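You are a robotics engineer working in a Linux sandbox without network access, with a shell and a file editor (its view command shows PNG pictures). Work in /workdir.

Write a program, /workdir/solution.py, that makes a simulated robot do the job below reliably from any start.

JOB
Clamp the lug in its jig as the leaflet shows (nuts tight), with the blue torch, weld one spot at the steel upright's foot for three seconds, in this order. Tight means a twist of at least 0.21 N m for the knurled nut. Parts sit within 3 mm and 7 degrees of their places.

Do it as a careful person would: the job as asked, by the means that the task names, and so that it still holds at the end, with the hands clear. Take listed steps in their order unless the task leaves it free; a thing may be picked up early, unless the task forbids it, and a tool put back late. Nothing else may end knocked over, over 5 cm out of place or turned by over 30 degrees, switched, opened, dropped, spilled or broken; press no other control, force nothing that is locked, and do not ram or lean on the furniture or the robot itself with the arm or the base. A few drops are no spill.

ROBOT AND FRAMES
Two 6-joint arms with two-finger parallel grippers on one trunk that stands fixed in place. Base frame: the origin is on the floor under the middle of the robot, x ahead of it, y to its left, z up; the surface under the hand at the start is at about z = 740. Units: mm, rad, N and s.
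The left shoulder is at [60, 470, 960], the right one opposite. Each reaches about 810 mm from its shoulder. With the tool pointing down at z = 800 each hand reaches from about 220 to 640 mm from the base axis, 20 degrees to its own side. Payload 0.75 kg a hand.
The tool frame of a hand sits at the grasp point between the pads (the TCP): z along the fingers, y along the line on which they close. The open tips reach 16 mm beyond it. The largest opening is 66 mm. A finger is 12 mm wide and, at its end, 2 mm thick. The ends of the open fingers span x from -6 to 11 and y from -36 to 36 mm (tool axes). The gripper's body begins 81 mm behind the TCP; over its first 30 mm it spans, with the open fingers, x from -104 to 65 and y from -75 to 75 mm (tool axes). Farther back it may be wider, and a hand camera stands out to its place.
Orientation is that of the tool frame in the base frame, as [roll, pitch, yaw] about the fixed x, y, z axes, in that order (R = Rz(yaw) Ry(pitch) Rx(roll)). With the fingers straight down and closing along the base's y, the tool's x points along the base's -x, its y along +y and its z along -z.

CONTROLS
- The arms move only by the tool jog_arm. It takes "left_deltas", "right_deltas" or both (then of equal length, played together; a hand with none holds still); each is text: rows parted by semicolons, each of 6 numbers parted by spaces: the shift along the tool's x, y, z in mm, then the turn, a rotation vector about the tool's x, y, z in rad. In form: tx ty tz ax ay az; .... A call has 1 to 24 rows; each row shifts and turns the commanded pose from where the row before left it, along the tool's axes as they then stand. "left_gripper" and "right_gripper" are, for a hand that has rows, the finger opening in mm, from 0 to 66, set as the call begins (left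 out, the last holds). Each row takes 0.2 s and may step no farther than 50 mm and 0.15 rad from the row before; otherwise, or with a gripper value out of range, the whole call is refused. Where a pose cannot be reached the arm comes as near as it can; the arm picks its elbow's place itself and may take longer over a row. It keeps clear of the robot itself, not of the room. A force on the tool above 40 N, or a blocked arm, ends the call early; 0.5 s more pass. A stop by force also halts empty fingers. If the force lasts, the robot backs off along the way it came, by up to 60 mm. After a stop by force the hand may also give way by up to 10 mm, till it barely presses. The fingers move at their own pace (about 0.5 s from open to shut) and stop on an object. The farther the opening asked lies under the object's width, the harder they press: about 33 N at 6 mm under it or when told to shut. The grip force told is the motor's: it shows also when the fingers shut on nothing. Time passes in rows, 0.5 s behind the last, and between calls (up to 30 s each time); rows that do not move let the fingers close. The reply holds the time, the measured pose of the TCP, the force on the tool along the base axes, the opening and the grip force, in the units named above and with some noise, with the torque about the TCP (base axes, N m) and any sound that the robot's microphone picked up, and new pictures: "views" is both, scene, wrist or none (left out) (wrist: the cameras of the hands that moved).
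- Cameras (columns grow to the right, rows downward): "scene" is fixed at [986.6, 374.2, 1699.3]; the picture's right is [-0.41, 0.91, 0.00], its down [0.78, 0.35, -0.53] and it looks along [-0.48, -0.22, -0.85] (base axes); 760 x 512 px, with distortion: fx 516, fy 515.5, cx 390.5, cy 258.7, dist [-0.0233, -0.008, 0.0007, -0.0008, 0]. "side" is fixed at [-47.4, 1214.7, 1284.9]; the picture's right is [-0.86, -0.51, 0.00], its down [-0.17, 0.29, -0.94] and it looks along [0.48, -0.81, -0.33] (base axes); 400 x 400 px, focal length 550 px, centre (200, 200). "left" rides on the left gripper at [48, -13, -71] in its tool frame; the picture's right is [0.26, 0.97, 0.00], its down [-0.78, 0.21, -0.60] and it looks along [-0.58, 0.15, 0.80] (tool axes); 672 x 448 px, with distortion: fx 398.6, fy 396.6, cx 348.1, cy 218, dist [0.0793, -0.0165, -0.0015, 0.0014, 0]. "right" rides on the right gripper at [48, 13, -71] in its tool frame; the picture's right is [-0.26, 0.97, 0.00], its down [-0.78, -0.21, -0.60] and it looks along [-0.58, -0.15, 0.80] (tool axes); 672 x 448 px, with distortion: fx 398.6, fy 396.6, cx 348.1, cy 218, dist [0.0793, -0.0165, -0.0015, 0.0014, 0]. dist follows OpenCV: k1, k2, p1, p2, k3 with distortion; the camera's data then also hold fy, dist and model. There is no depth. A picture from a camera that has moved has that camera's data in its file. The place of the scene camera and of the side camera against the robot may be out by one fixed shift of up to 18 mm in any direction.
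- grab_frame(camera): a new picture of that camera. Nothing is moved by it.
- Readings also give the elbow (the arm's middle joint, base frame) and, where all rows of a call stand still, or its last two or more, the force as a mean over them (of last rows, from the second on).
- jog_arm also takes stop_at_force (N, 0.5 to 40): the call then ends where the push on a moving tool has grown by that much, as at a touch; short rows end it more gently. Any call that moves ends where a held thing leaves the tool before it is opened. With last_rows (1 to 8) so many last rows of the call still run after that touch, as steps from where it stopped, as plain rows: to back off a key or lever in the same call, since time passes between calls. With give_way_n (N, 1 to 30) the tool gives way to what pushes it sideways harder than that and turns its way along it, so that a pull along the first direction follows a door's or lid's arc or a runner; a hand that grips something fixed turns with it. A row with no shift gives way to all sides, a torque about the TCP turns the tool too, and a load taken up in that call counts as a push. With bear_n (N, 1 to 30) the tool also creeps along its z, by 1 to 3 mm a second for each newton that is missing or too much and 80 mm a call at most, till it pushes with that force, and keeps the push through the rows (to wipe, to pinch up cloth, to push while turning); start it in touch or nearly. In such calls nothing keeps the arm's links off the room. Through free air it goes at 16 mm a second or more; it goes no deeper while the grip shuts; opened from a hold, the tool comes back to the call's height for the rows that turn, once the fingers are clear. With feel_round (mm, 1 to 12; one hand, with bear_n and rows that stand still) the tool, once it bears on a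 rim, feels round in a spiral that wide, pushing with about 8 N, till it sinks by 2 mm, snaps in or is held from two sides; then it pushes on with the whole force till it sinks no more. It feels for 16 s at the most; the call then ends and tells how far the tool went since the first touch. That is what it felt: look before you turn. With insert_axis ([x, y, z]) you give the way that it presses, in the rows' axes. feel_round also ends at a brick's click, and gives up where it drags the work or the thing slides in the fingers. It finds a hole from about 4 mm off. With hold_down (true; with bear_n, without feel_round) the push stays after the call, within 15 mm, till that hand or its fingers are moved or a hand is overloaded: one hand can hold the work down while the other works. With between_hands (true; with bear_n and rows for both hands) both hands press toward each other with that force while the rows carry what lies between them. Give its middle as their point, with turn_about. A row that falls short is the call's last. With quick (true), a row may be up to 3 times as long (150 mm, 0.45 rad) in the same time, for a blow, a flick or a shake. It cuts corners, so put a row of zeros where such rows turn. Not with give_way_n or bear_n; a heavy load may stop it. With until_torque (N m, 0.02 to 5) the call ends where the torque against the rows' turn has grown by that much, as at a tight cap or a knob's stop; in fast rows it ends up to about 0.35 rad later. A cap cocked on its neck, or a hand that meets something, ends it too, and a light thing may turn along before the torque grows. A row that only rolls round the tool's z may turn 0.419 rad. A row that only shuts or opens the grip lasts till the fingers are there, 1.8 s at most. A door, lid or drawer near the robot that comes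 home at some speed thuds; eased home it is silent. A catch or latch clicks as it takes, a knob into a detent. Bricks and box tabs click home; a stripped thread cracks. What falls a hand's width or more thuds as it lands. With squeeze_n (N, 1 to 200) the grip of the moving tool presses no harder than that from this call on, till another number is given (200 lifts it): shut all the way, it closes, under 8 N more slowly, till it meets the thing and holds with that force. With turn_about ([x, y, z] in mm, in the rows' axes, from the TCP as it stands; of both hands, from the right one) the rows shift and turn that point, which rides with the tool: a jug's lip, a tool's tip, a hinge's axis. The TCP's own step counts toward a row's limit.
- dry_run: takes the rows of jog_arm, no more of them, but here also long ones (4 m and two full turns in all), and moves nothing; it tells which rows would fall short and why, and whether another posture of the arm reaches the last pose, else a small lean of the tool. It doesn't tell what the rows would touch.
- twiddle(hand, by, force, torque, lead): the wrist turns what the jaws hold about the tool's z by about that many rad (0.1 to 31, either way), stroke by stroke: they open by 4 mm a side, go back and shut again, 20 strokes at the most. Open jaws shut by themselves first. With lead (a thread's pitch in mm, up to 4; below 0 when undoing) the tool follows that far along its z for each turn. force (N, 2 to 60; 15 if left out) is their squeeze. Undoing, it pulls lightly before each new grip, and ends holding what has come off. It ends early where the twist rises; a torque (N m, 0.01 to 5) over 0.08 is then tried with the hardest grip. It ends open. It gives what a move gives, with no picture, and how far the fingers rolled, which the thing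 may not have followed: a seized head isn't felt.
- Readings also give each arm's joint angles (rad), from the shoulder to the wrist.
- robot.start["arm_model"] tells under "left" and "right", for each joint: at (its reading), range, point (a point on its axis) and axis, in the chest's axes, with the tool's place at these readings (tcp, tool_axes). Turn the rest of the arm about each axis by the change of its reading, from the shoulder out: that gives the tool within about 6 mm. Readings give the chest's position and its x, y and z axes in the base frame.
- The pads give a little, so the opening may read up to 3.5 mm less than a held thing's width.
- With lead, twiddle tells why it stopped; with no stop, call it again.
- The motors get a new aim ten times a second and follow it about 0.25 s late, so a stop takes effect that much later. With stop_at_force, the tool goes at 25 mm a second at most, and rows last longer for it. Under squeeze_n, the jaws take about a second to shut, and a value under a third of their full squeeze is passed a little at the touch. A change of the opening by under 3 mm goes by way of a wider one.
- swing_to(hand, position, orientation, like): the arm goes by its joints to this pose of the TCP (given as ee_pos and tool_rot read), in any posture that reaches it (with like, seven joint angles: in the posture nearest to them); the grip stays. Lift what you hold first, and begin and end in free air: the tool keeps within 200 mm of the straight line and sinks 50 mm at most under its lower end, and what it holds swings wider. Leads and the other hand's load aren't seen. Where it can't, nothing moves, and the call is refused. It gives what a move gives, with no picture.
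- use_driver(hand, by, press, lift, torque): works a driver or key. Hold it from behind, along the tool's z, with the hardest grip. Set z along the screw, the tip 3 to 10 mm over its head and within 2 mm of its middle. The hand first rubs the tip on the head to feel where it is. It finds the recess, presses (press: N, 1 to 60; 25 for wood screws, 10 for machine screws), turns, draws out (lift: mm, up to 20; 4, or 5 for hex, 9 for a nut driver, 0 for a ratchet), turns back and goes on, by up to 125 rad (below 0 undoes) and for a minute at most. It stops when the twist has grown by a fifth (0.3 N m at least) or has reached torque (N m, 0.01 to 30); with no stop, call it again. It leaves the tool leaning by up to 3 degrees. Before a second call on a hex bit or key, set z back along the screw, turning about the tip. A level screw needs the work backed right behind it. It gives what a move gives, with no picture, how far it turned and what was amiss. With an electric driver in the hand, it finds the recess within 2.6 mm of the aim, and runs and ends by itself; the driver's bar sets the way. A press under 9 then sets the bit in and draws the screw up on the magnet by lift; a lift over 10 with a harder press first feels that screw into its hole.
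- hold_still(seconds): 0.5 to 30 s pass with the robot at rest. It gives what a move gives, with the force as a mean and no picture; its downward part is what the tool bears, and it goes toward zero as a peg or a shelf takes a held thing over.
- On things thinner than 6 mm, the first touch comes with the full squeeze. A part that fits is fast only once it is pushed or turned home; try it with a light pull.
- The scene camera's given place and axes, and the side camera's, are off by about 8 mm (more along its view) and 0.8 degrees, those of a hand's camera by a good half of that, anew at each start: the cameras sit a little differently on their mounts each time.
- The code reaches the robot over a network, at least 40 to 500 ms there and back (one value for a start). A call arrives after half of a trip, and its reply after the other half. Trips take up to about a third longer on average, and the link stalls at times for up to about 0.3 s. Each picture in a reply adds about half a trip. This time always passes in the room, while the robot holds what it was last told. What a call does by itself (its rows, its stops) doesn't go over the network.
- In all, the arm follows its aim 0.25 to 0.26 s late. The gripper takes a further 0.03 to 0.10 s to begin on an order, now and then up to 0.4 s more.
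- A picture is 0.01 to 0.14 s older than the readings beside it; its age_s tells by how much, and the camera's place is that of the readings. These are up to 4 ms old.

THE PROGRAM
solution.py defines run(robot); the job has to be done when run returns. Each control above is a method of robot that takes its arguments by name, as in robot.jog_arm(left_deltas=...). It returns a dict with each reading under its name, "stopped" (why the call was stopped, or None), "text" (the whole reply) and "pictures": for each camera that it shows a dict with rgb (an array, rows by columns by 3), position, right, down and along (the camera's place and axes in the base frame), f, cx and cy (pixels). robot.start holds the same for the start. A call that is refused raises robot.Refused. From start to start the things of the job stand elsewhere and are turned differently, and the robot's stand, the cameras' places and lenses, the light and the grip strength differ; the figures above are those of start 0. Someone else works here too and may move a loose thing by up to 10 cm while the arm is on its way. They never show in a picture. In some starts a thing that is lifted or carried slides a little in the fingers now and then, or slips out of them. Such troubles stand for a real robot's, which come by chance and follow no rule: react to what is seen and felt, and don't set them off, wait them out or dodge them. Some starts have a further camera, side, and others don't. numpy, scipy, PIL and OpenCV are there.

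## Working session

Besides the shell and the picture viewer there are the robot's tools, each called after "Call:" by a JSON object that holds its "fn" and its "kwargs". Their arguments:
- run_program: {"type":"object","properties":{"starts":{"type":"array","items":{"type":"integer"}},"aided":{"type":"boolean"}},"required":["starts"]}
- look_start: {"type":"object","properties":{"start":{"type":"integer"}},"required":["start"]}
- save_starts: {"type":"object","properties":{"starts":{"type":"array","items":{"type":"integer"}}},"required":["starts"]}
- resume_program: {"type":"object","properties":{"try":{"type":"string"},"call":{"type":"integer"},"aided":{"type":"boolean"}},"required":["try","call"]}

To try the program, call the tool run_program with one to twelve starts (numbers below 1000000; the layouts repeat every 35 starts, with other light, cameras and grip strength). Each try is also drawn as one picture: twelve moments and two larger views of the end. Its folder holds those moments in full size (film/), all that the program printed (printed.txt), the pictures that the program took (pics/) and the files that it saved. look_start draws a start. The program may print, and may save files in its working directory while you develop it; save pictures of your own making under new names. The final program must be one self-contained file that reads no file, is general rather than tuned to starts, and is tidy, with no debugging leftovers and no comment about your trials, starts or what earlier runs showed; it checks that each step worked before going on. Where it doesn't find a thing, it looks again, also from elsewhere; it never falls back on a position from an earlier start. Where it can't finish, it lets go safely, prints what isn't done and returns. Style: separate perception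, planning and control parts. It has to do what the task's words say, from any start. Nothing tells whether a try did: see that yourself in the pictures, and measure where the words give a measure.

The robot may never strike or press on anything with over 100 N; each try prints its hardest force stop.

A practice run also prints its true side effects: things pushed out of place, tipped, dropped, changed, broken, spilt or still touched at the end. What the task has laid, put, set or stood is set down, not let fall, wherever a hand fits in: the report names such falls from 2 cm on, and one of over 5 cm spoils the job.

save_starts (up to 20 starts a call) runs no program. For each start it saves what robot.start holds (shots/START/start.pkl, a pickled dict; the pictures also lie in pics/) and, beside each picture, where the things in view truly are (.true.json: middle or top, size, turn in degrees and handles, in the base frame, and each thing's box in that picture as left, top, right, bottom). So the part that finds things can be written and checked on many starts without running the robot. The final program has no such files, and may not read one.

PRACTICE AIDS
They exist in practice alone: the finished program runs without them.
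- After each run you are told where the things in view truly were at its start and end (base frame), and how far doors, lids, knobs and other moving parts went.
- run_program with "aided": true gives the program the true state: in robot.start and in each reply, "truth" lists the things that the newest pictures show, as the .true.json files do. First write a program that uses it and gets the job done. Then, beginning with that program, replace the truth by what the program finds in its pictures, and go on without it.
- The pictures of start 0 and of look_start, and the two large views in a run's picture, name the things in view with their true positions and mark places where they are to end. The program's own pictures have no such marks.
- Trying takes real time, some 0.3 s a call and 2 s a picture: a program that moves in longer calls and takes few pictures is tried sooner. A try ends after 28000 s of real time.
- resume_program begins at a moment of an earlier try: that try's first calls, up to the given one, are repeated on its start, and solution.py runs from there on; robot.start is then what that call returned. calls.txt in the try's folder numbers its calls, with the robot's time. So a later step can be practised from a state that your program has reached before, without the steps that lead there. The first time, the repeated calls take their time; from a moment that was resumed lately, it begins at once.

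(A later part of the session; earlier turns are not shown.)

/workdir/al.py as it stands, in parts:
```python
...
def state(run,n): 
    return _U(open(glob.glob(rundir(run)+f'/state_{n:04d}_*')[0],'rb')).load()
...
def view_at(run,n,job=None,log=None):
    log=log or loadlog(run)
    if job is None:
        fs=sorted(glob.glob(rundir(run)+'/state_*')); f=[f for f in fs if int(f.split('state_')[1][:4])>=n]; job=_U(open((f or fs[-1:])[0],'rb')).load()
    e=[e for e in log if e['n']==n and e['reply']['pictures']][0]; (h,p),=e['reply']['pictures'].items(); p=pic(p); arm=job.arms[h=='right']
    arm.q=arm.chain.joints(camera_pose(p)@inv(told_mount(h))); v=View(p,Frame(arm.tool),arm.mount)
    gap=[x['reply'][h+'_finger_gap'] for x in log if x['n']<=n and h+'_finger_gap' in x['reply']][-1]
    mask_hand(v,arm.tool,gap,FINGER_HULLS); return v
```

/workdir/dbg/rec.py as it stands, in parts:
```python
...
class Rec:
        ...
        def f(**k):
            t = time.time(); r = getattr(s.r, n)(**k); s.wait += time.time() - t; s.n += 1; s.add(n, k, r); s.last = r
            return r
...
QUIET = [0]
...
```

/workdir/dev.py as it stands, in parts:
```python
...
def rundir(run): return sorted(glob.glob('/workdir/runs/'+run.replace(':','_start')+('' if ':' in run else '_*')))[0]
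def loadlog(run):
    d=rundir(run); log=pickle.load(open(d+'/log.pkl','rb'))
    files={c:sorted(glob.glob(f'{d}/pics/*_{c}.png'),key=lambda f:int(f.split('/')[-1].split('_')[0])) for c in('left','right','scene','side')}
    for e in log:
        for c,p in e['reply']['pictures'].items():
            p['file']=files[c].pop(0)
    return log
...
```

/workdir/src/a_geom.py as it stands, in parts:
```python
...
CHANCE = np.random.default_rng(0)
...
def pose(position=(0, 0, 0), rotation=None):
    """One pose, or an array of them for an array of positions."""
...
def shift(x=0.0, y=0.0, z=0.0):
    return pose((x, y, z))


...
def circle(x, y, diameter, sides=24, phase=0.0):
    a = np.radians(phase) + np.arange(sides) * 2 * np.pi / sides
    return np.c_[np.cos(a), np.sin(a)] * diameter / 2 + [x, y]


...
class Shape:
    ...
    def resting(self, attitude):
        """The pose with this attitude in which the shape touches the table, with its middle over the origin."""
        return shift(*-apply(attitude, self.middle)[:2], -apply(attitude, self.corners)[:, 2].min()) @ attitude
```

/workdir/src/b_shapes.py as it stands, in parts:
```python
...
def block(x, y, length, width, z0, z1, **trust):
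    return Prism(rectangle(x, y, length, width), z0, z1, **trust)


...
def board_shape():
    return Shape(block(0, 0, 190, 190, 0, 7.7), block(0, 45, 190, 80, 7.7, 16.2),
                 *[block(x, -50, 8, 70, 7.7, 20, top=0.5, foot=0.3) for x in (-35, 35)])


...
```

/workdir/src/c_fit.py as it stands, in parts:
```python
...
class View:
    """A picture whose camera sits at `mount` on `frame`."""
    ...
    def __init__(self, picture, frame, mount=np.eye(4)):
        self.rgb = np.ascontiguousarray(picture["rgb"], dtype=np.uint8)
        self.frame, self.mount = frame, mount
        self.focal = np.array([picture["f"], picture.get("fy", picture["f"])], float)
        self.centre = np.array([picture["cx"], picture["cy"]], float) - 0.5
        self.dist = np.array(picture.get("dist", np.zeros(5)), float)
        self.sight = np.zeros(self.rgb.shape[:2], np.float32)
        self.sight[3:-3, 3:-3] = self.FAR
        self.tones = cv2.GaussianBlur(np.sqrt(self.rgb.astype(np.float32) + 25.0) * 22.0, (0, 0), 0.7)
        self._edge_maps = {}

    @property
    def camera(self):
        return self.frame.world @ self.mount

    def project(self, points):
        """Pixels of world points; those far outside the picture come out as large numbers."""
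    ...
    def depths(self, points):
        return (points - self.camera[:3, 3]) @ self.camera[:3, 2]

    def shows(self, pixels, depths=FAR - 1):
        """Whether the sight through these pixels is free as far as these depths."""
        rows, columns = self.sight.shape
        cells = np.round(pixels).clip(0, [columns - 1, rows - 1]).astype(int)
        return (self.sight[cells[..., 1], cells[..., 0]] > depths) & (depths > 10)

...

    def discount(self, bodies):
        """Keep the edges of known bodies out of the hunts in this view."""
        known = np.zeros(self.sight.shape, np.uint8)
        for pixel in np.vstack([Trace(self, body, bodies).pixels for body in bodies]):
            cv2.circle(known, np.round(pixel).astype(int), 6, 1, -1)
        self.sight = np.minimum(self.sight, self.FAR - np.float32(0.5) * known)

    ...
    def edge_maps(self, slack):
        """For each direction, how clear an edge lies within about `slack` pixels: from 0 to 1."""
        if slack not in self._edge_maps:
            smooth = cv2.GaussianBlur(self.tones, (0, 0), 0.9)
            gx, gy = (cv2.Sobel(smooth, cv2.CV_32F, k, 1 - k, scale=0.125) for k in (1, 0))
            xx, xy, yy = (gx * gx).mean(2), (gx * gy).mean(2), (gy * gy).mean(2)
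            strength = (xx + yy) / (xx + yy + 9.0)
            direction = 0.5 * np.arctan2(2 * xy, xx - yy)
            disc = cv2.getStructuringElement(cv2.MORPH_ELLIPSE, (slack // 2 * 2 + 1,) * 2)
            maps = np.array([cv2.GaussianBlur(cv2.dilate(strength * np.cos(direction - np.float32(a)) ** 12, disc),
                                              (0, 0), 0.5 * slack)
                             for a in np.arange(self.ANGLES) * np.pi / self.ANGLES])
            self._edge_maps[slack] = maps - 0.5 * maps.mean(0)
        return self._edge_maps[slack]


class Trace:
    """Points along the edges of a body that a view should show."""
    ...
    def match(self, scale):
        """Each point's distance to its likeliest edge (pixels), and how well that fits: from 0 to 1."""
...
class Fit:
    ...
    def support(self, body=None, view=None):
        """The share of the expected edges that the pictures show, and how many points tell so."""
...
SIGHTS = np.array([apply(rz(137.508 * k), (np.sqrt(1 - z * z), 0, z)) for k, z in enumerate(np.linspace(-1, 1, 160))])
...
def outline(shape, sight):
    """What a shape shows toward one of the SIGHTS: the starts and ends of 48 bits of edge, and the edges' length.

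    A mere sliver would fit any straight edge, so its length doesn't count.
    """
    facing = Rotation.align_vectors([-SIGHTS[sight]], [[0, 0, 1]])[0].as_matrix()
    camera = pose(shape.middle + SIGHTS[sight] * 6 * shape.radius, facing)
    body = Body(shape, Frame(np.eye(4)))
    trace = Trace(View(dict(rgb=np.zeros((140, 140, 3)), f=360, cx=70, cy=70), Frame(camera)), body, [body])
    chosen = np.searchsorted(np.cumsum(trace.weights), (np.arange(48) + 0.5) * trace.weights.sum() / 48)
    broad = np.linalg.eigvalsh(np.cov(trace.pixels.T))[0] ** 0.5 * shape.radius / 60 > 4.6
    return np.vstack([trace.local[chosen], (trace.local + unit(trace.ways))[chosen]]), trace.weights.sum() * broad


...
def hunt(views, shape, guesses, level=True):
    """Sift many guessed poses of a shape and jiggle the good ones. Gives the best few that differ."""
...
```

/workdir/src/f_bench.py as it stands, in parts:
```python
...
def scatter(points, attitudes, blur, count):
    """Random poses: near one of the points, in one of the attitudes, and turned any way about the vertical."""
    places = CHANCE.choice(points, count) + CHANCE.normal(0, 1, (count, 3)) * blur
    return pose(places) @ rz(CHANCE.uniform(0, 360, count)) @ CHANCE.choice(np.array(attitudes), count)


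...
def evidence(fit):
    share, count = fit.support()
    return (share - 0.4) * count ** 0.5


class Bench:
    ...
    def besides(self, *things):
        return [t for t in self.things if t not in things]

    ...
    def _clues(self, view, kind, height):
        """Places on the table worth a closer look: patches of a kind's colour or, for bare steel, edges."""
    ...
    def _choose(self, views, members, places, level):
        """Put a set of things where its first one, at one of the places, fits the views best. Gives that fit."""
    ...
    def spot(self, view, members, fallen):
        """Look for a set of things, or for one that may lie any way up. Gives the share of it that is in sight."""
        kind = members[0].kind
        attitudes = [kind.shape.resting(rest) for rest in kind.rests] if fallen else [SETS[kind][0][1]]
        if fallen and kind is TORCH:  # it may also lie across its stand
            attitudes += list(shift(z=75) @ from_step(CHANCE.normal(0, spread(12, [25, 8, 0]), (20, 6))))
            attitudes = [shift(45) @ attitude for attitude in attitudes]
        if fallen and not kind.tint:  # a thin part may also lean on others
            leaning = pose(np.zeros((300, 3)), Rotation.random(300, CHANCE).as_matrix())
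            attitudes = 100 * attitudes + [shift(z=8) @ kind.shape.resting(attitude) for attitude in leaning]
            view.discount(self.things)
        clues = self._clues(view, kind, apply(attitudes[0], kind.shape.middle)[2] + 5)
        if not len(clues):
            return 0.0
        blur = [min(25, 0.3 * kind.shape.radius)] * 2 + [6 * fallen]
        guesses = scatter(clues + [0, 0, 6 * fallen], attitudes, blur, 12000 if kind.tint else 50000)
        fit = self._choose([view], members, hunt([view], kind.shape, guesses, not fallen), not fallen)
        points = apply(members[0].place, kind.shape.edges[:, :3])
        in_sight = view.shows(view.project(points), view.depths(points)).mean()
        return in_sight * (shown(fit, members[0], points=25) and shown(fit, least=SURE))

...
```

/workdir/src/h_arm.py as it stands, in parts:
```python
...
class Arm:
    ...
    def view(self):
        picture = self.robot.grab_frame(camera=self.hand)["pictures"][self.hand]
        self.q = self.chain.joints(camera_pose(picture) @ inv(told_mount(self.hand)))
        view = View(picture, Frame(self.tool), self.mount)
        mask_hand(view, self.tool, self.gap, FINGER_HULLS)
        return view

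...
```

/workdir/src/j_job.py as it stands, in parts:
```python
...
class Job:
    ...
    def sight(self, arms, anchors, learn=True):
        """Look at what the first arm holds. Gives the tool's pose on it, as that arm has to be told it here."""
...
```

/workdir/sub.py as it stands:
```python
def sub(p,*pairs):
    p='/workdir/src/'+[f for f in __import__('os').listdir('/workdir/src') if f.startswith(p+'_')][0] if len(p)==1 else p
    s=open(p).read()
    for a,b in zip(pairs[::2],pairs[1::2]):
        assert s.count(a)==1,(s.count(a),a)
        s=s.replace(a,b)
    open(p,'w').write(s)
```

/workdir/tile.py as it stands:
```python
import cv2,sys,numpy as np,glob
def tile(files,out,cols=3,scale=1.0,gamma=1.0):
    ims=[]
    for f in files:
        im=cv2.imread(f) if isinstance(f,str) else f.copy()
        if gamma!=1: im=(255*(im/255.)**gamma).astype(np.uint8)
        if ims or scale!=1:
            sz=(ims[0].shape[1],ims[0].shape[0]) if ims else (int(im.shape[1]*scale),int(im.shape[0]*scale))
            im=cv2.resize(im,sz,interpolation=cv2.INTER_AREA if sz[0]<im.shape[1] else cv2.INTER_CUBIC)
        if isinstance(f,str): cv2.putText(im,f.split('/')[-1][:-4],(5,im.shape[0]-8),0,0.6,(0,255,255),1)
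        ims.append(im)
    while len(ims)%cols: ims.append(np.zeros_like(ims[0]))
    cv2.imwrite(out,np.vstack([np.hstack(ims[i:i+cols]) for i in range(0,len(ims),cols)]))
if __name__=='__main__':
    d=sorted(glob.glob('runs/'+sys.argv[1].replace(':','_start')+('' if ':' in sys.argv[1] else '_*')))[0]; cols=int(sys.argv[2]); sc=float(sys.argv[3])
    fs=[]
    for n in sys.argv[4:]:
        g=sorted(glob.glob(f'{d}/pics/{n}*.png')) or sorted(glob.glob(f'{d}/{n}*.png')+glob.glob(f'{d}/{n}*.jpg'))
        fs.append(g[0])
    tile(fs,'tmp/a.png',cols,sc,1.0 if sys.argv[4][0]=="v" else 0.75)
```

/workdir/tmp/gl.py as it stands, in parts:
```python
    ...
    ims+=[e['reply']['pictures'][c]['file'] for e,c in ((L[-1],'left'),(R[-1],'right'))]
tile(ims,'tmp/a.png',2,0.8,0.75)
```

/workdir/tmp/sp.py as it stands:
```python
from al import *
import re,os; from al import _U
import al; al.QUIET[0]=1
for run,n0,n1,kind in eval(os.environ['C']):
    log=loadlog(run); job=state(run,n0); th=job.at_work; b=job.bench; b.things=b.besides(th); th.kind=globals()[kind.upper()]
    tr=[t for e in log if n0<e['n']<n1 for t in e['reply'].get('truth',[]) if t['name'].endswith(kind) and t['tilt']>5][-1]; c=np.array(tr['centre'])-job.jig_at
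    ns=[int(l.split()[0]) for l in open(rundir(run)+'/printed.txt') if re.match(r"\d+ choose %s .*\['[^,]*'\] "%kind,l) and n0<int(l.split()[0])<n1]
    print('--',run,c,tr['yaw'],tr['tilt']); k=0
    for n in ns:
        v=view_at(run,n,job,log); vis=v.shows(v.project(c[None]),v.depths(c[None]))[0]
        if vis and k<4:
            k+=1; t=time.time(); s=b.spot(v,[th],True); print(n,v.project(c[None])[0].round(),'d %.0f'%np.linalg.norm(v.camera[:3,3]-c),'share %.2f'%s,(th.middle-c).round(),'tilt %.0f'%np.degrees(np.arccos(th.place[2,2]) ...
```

```bash
cd /workdir; cat > tmp/sp3.py <<'EOF'
from al import *
import re,os
import al; al.QUIET[0]=1
def spot3(b,views,th):
    kind=th.kind; attitudes=[kind.shape.resting(r) for r in kind.rests]
    leaning = pose(np.zeros((300, 3)), Rotation.random(300, CHANCE).as_matrix())
    attitudes = 100 * attitudes + [shift(z=8) @ kind.shape.resting(attitude) for attitude in leaning]
    for v in views: v.discount(b.things)
    clues=np.vstack([b._clues(v,kind,20) for v in views])
    guesses=scatter(clues+[0,0,6],attitudes,[15,15,6],60000)
    return b._choose(views,[th],hunt(views,kind.shape,guesses,False),False)
for run,n0,n1,kind in eval(os.environ['C']):
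    log=loadlog(run); job=state(run,n0); th=job.at_work; b=job.bench; b.things=b.besides(th); th.kind=globals()[kind.upper()]
    tr=[t for e in log if n0<e['n']<n1 for t in e['reply'].get('truth',[]) if t['name'].endswith(kind) and t['tilt']>5][-1]; c=np.array(tr['centre'])-job.jig_at
    ns=[e['n'] for e in log if n0<e['n']<n1 and e['reply']['pictures']]
    ends=[int(l.split()[0]) for l in open(rundir(run)+'/printed.txt') if re.match(r"\d+ choose %s .*\['.*,.*,.*'\] "%kind,l) and n0<int(l.split()[0])<n1]
    print('--',run,c,tr['yaw'],tr['tilt']); k=0; out=[]
    for n in ends:
        if k>=8: break
        i=ns.index(n); vs=[view_at(run,m,job,log) for m in ns[i-2:i+1]]; P=c+np.array([[0,0,0],[10,0,0],[-10,0,0],[0,10,0],[0,-10,0]]); vis=sum(v.shows(v.project(P),v.depths(P)).all() and np.linalg.norm(v.camera[:3,3]-c)<340 for v in vs)
        if vis>=1:
            k+=1; t=time.time(); f=spot3(b,vs,th); out.append('%s vis%d %.2f/%d e%.1f'%('OK ' if np.linalg.norm(th.middle-c)<20 else 'no ',vis,*f.support(),evidence(f))); t=time.time()-t
    print(' | '.join(sorted(out)),round(t))
EOF
cat > tmp/r.sh <<'EOF'
(C="[('034:1088',109,540,'upright'),('034:1096',126,550,'upright'),('034:1105',196,630,'upright')]" OMP_NUM_THREADS=1 python3 - < tmp/sp3.py > tmp/o1.txt &  C="[('034:1111',108,208,'upright'),('034:1102',131,238,'upright'),('034:1095',107,203,'upright'),('034:1087',158,249,'gusset')]" OMP_NUM_THREADS=1 python3 - < tmp/sp3.py > tmp/o2.txt; wait); cat tmp/o1.txt tmp/o2.txt
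EOF
bash tmp/r.sh
```

```text
-- 034:1088 [-121.  167.   27.] -158.0 111
OK  vis3 0.70/563 e7.0 | OK  vis3 0.73/620 e8.3 | OK  vis3 0.74/624 e8.6 | OK  vis3 0.74/634 e8.7 | OK  vis3 0.75/587 e8.6 | no  vis1 0.70/153 e3.7 | no  vis1 0.72/65 e2.6 | no  vis2 0.79/58 e3.0 6
-- 034:1096 [146. 389.  41.] -57.0 50
OK  vis2 0.69/379 e5.6 | OK  vis3 0.84/450 e9.4 | no  vis1 0.93/100 e5.4 | no  vis2 0.54/249 e2.2 | no  vis2 0.63/227 e3.4 | no  vis2 0.71/129 e3.5 | no  vis3 0.65/123 e2.8 | no  vis3 0.86/145 e5.5 7
-- 034:1105 [ 17. 240.  27.] -166.0 111
no  vis1 0.64/196 e3.4 | no  vis1 0.93/77 e4.7 | no  vis1 0.93/84 e4.9 | no  vis1 0.94/67 e4.5 | no  vis1 0.95/75 e4.8 | no  vis1 0.96/67 e4.6 | no  vis2 0.83/76 e3.8 | no  vis3 0.74/85 e3.1 6
-- 034:1111 [150. 443.  40.] 12.0 16
OK  vis2 0.76/418 e7.4 | no  vis1 0.67/235 e4.2 | no  vis1 0.72/149 e3.9 | no  vis1 0.90/90 e4.7 | no  vis2 0.66/219 e3.8 | no  vis2 0.66/85 e2.4 | no  vis2 0.67/137 e3.1 | no  vis2 0.72/92 e3.1 6
-- 034:1102 [ 79. 342.  41.] 26.0 62
no  vis1 0.68/208 e4.1 | no  vis1 0.70/79 e2.7 | no  vis1 0.73/105 e3.4 | no  vis1 0.81/101 e4.1 | no  vis2 0.86/43 e3.0 | no  vis2 0.95/62 e4.3 | no  vis3 0.91/51 e3.6 | no  vis3 0.91/80 e4.6 5
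-- 034:1095 [ 69. 428.  23.] 71.0 90
OK  vis1 0.80/359 e7.6 | no  vis1 0.63/240 e3.6 | no  vis1 0.63/246 e3.6 | no  vis1 0.64/193 e3.3 | no  vis1 0.91/89 e4.8 6
-- 034:1087 [  4. 183.  15.] -30.0 90
OK  vis2 0.82/188 e5.8 | no  vis1 0.66/39 e1.6 | no  vis1 0.89/47 e3.4 | no  vis2 0.56/116 e1.7 | no  vis2 0.68/48 e2.0 5
```

```bash
cd /workdir; cat > tmp/x.py <<'EOF'
from al import *
import al; al.QUIET[0]=1
ims=[]
for run,n0,n in (('034:1111',108,140),('034:1111',108,130),('034:1105',196,228),('034:1105',196,218),('034:1088',109,151),('034:1088',109,160),('034:1096',126,137),('034:1087',158,170),('034:1087',158,210)):
    log=loadlog(run); job=state(run,n0); th=job.at_work; b=job.bench; b.things=b.besides(th)
    v=view_at(run,n,job,log); b.spot(v,[th],True)
    im=(255*(v.rgb[:,:,::-1]/255.)**.75).astype(np.uint8).copy(); m=(v.sight==View.FAR)&(v.edge_maps(2).max(0)>0.2); im[m]=[0,255,255];  m=(v.sight==View.FAR)&(v.edge_maps(2).max(0)>0.35); im[m]=[0,200,0]
    for p in Trace(v,th,[th]).pixels: cv2.circle(im,p.round().astype(int),2,(255,0,255),-1)
    ims.append(im)
tile(ims,'tmp/a.png',3,0.75)
EOF
python3 - < tmp/x.py
```

```text
(no output)
```

View /workdir/tmp/a.png

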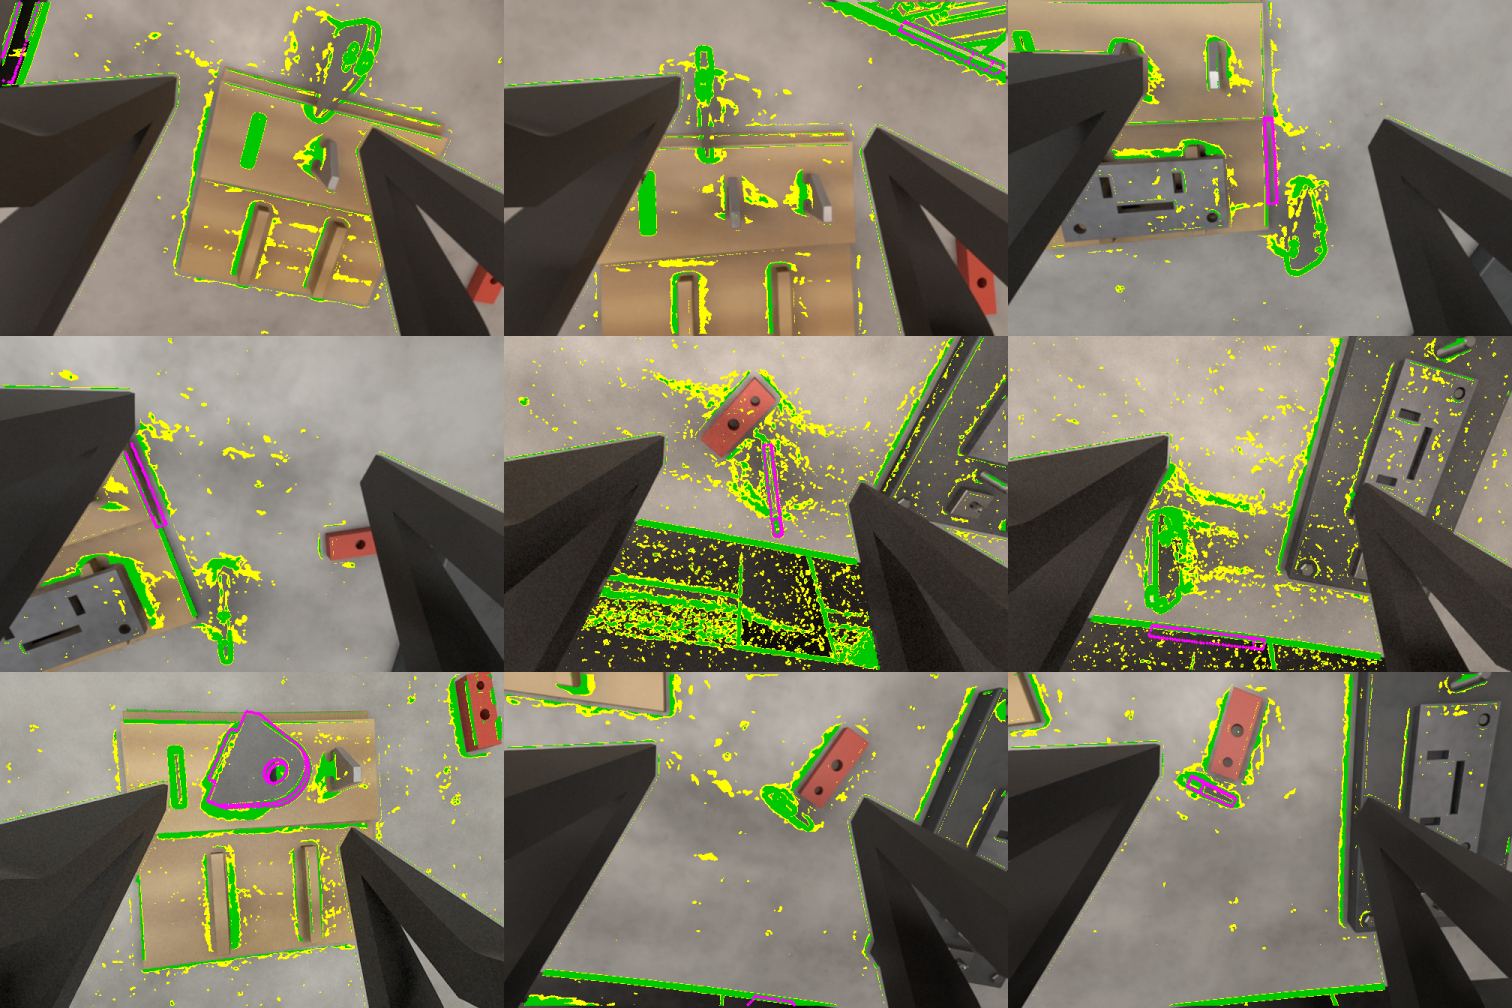

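```bash
cd /workdir; cat > tmp/y.py <<'EOF'
from sub import sub
sub('c','''    """What a shape shows toward one of the SIGHTS: the starts and ends of 48 bits of edge, and the edges' length.

    A mere sliver would fit any straight edge, so its length doesn't count.
    """
''','''    """What a shape shows toward one of the SIGHTS: the starts and ends of 48 bits of edge, and the edges' length."""
''','''    broad = np.linalg.eigvalsh(np.cov(trace.pixels.T))[0] ** 0.5 * shape.radius / 60 > 4.6
''','',' * broad\n','\n',
'''    def discount(self, bodies):
        """Keep the edges of known bodies out of the hunts in this view."""
        known = np.zeros(self.sight.shape, np.uint8)
        for pixel in np.vstack([Trace(self, body, bodies).pixels for body in bodies]):
            cv2.circle(known, np.round(pixel).astype(int), 6, 1, -1)
''','''    def discount(self, bodies, longest):
        """Keep the edges of known bodies, and straight ones of over `longest` pixels, out of the hunts in this view."""
        known = np.zeros(self.sight.shape, np.uint8)
        for pixel in np.vstack([Trace(self, body, bodies).pixels for body in bodies]):
            cv2.circle(known, np.round(pixel).astype(int), 6, 1, -1)
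        lines = cv2.HoughLinesP(np.uint8(self.edge_maps(2).max(0) > 0.5), 1, 0.01, 50, None, longest, 1)
        for line in () if lines is None else lines.reshape(-1, 2, 2):
            cv2.line(known, *line, 1, 7)
        self.fresh, self._edge_maps = 1 - known, {}
''','''        self._edge_maps = {}

    @property''','''        self.fresh, self._edge_maps = 1, {}

    @property''','strength = (xx + yy) / (xx + yy + 9.0)','strength = self.fresh * (xx + yy) / (xx + yy + 9.0)')
sub('f','view.discount(self.things)','view.discount(self.things, 2.3 * kind.shape.radius * view.focal[0] / (view.camera[2, 3] - 20))')
sub('b','''for x in (-35, 35)])''','''for x in (-35, 35)],
                 *[block(x, 45, 6, length, 16.2, 16.3, top=1e-6, foot=0, sides=0)
                   for x, length in ((-60, 40), (0, 16), (60, 16))])''')
EOF
python3 - < tmp/y.py;  (C="[('034:1088',109,540,'upright'),('034:1096',126,550,'upright'),('034:1105',196,630,'upright')]" OMP_NUM_THREADS=1 python3 - < tmp/sp.py > tmp/o1.txt &  C="[('034:1111',108,208,'upright'),('034:1102',131,238,'upright'),('034:1095',107,203,'upright'),('034:1087',158,249,'gusset')]" OMP_NUM_THREADS=1 python3 - < tmp/sp.py > tmp/o2.txt; wait); cat tmp/o1.txt tmp/o2.txt
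```

```text
-- 034:1088 [-121.  167.   27.] -158.0 111
122 [333. 310.] d 258 share 1.00 [-10.  -3. -12.] tilt 110 2s
132 [307. 423.] d 290 share 0.87 [-9. -0. -5.] tilt 95 2s
151 [355. 199.] d 240 share 1.00 [-5. -3.  3.] tilt 16 2s
160 [205. 293.] d 247 share 1.00 [-7.  8. -5.] tilt 28 2s
-- 034:1096 [146. 389.  41.] -57.0 50
137 [347. 124.] d 207 share 1.00 [-1.  2. -2.] tilt 50 3s
147 [284. 283.] d 200 share 0.91 [ 154. -156.   -2.] tilt 142 3s
157 [466. 136.] d 227 share 1.00 [-1.  1. -3.] tilt 50 3s
167 [367.  23.] d 213 share 0.83 [-1.  2. -0.] tilt 51 3s
-- 034:1105 [ 17. 240.  27.] -166.0 111
218 [293. 372.] d 268 share 1.00 [42. 44. 13.] tilt 94 3s
228 [385. 306.] d 261 share 1.00 [34. 44. 18.] tilt 4 3s
238 [293. 141.] d 223 share 0.88 [-20.  43.  18.] tilt 6 3s
247 [221. 262.] d 242 share 0.97 [ 8. 12. 17.] tilt 140 2s
-- 034:1111 [150. 443.  40.] 12.0 16
120 [333.   4.] d 212 share 1.00 [-17. -56.  33.] tilt 45 3s
130 [269. 130.] d 206 share 1.00 [  76. -139.    3.] tilt 39 2s
140 [457.  85.] d 224 share 0.84 [-75. 166.   9.] tilt 43 3s
171 [409.  97.] d 216 share 1.00 [-82.  25. -17.] tilt 16 3s
-- 034:1102 [ 79. 342.  41.] 26.0 62
143 [246. 134.] d 212 share 0.82 [-19.  75. -24.] tilt 107 3s
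152 [383. 274.] d 210 share 1.00 [-4.  2. -4.] tilt 61 3s
162 [375. 201.] d 219 share 1.00 [-4.  1. -3.] tilt 61 3s
191 [366. 201.] d 216 share 1.00 [  0.  88. -33.] tilt 36 3s
-- 034:1095 [ 69. 428.  23.] 71.0 90
118 [274. 364.] d 268 share 1.00 [-4.  3. -2.] tilt 89 2s
195 [340. 230.] d 239 share 1.00 [-8. -1. -5.] tilt 90 3s
-- 034:1087 [  4. 183.  15.] -30.0 90
170 [386. 184.] d 246 share 1.00 [-1. -1. -1.] tilt 90 3s
179 [351. 290.] d 263 share 0.56 [ 97. 157.  27.] tilt 78 2s
199 [406.  18.] d 243 share 0.67 [-269.   37.   15.] tilt 122 2s
210 [266. 157.] d 235 share 1.00 [ 4. -2. 38.] tilt 47 2s
```

```bash
cd /workdir; wc -l src/* dbg/* exp/main.py build.py; cat build.py; cat exp/main.py; cat dbg/rec.py
```

```text
   184 src/a_geom.py
   155 src/b_shapes.py
   319 src/c_fit.py
    75 src/d_hand.py
   150 src/e_model.py
   270 src/f_bench.py
   405 src/g_plan.py
   182 src/h_arm.py
   482 src/j_job.py
    17 src/z_run.py
    64 dbg/rec.py
    24 exp/main.py
    16 build.py
  2343 total
"""python3 build.py [exp/file.py] [run:start call]  -> solution.py (debug);  python3 build.py final"""
import sys,glob,base64,zlib,re
import os
a=sys.argv[1:]
src=''.join(open(f).read() for f in sorted(glob.glob('src/[a-z]_*.py')))
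if a[:1]==['final']:
    src=''.join(l for l in src.splitlines(True) if '#DBG' not in l)
    src=re.sub(r'\n{4,}','\n\n\n',src).rstrip()+'\n'
else:
    src+=open('dbg/rec.py').read(); states=[]
    for r,n in zip(a[1::2],a[2::2]):
        n=int(n); d='runs/'+r.replace(':','_start'); d=d if os.path.isdir(d) else glob.glob(d+'_*')[0]; f=sorted(glob.glob(d+f'/state_{n:04d}_*.pkl'),key=os.path.getmtime)[-1]; print(f)
        t=[float(l.split()[1]) for l in open(d+'/calls.txt') if l.split()[:1]==[str(n)]][0]
        states.append((t,n,f,base64.b64encode(zlib.compress(open(f,'rb').read())).decode()))
    src+=f'STATES={states!r}\n'+(open('exp/main.py').read() if a[0].startswith('exp/m_') else '')+open(a[0]).read()
compile(src,'solution.py','exec'); open('solution.py','w').write(src); print(len(src.splitlines()),'lines')

def begin(r):
    global JIG_AT
    if STATE: job=restore(STATE); JIG_AT=job.jig_at
    else:
        job=Job(r); to=[t for t in r.start.get('truth',[]) if t['name']=='blue torch']; job.done=[]
        JIG_AT=job.jig_at=np.array([round((to[0]['centre'][0]-465)/50)*50+445,round(to[0]['centre'][1],-1)+280,740]) if to else None
        job.survey(); checkpoint('survey',job)
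    if 'trouble' in STATE_NAME:
        job.free_hands(); job.find_again(job.at_work); checkpoint('recovered',job)
    return job
def do(job,ks):
    for k in ks:
        if k not in job.done:
            name,step=job.steps()[k]; job.persist(step); job.done.append(k); checkpoint('step%d'%k,job)
def body(job):
    do(job,range(13)); job.free_hands(); print('ALL DONE')
def run(robot):
    global STATE,STATE_NAME
    _,N0,STATE_NAME,STATE=min(STATES+[(0,0,'',None)],key=lambda s:abs(s[0]-robot.start['time']))
    r=Rec(robot,N0)
    try: body(begin(r))
    except Exception: traceback.print_exc(file=sys.stdout)
    finally: r.save(); print('\n'*1500+' '*600)
import sys, pickle, time, base64, zlib, traceback
np.set_printoptions(precision=2, suppress=True, linewidth=170)
class Rec:
    def __init__(s, robot, n0=0):
        s.r = robot; s.log = []; s.start = robot.start; s.Refused = robot.Refused; s.n = n0; s.wait = 0; s.pics = 0; s.t0 = time.time(); s.add('start', {}, robot.start)
        global REC; REC = s
    def add(s, n, k, r):
        r = dict(r); r['pictures'] = {c: {a: b for a, b in p.items() if a != 'rgb'} for c, p in r.get('pictures', {}).items()}
        s.pics += len(r['pictures'])
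        s.log.append(dict(name=n, args=k, reply=r, n=s.n))
    def __getattr__(s, n):
        def f(**k):
            t = time.time(); r = getattr(s.r, n)(**k); s.wait += time.time() - t; s.n += 1; s.add(n, k, r); s.last = r
            return r
        return f
    def save(s):
        pickle.dump(s.log, open('log.pkl', 'wb'))
        print(f'calls {s.n} pics {s.pics} wait {s.wait:.0f} total {time.time()-s.t0:.0f}')
class _P(pickle.Pickler):
    def persistent_id(s, o):
        if isinstance(o, Rec): return 'REC'
        if isinstance(o, (Shape, Kind, type)):
            for k, v in globals().items():
                if v is o and (isinstance(o, (Shape, Kind)) or o.__module__ == Shape.__module__): return k
class _U(pickle.Unpickler):
    def persistent_load(s, k): return globals().get(k)
def checkpoint(name, state):
    _P(open(f'state_{REC.n:04d}_{name}.pkl', 'wb')).dump(state); print(f'== checkpoint {name} call {REC.n} t={time.time()-REC.t0:.0f}')
def restore(blob):
    import io
    job = _U(io.BytesIO(zlib.decompress(base64.b64decode(blob)))).load()
    for t in job.bench.things + [a.held for a in job.arms if a.held] + [job.at_work] * bool(job.at_work): t.kind = globals()[t.kind.name.upper()]; t.shape = t.kind.shape
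    return job
def six(T):
    s = to_step(T); return np.r_[s[:3], np.degrees(s[3:])]
def deg(s): return np.r_[s[:3], np.degrees(s[3:])]
def show(fit, label):
    if not REC: return
    for i, view in enumerate(fit.views):
        im = (255 * (view.rgb[:, :, ::-1] / 255.) ** 0.75).astype(np.uint8).copy()
        for t in fit.traces:
            if t.view is not view or not len(t.local): continue
            for p, f in zip(view.project(apply(t.body.frame.world, t.local)), t.match(1.0)[1]):
                x, y = int(round(p[0])), int(round(p[1]))
                if 0 <= x < im.shape[1] and 0 <= y < im.shape[0]: im[y, x] = (0, 255, 0) if f > 0.5 else (255, 0, 255)
        cv2.imwrite(f'v{REC.n:04d}{"abc"[i]}_{label}.png', im)
def truth(name):
    for e in REC.log[::-1]:
        out = [(t['centre'], t.get('yaw'), t.get('tilt')) for t in e['reply'].get('truth', []) if name in t['name']]
        if out: return out
REC = None; JIG_AT = None
QUIET = [0]
def note(*a):
    if QUIET[0]: return
    print(REC.n if REC else '', *[str(x).replace('  ', ' ').replace('  ', ' ') if isinstance(x, np.ndarray) else x for x in a])
def describe(T):
    return 'head %.0f lean %.0f camz %.1f' % (bearing(T[:3, 2]) if T[2, 2] > -.999 else bearing(-T[:3, 0]), np.degrees(np.arccos(np.clip(-T[2, 2], -1, 1))), T[2, 0])
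def versus(thing):
    if not REC: return ''
    tr = [t for e in REC.log[-2:] for t in e['reply'].get('truth', []) if t['name'].endswith(thing.kind.name)]
    if not tr or JIG_AT is None: return ''
    t = min(tr, key=lambda t: np.linalg.norm(np.array(t['centre']) - JIG_AT - thing.place[:3, 3]))
    return 'TRUE %s %s %s' % (np.array(t['centre']) - JIG_AT, t.get('yaw'), t.get('tilt'))
def ypr(T): return Rotation.from_matrix(T[:3, :3]).as_euler('ZYX', degrees=True).round()
```

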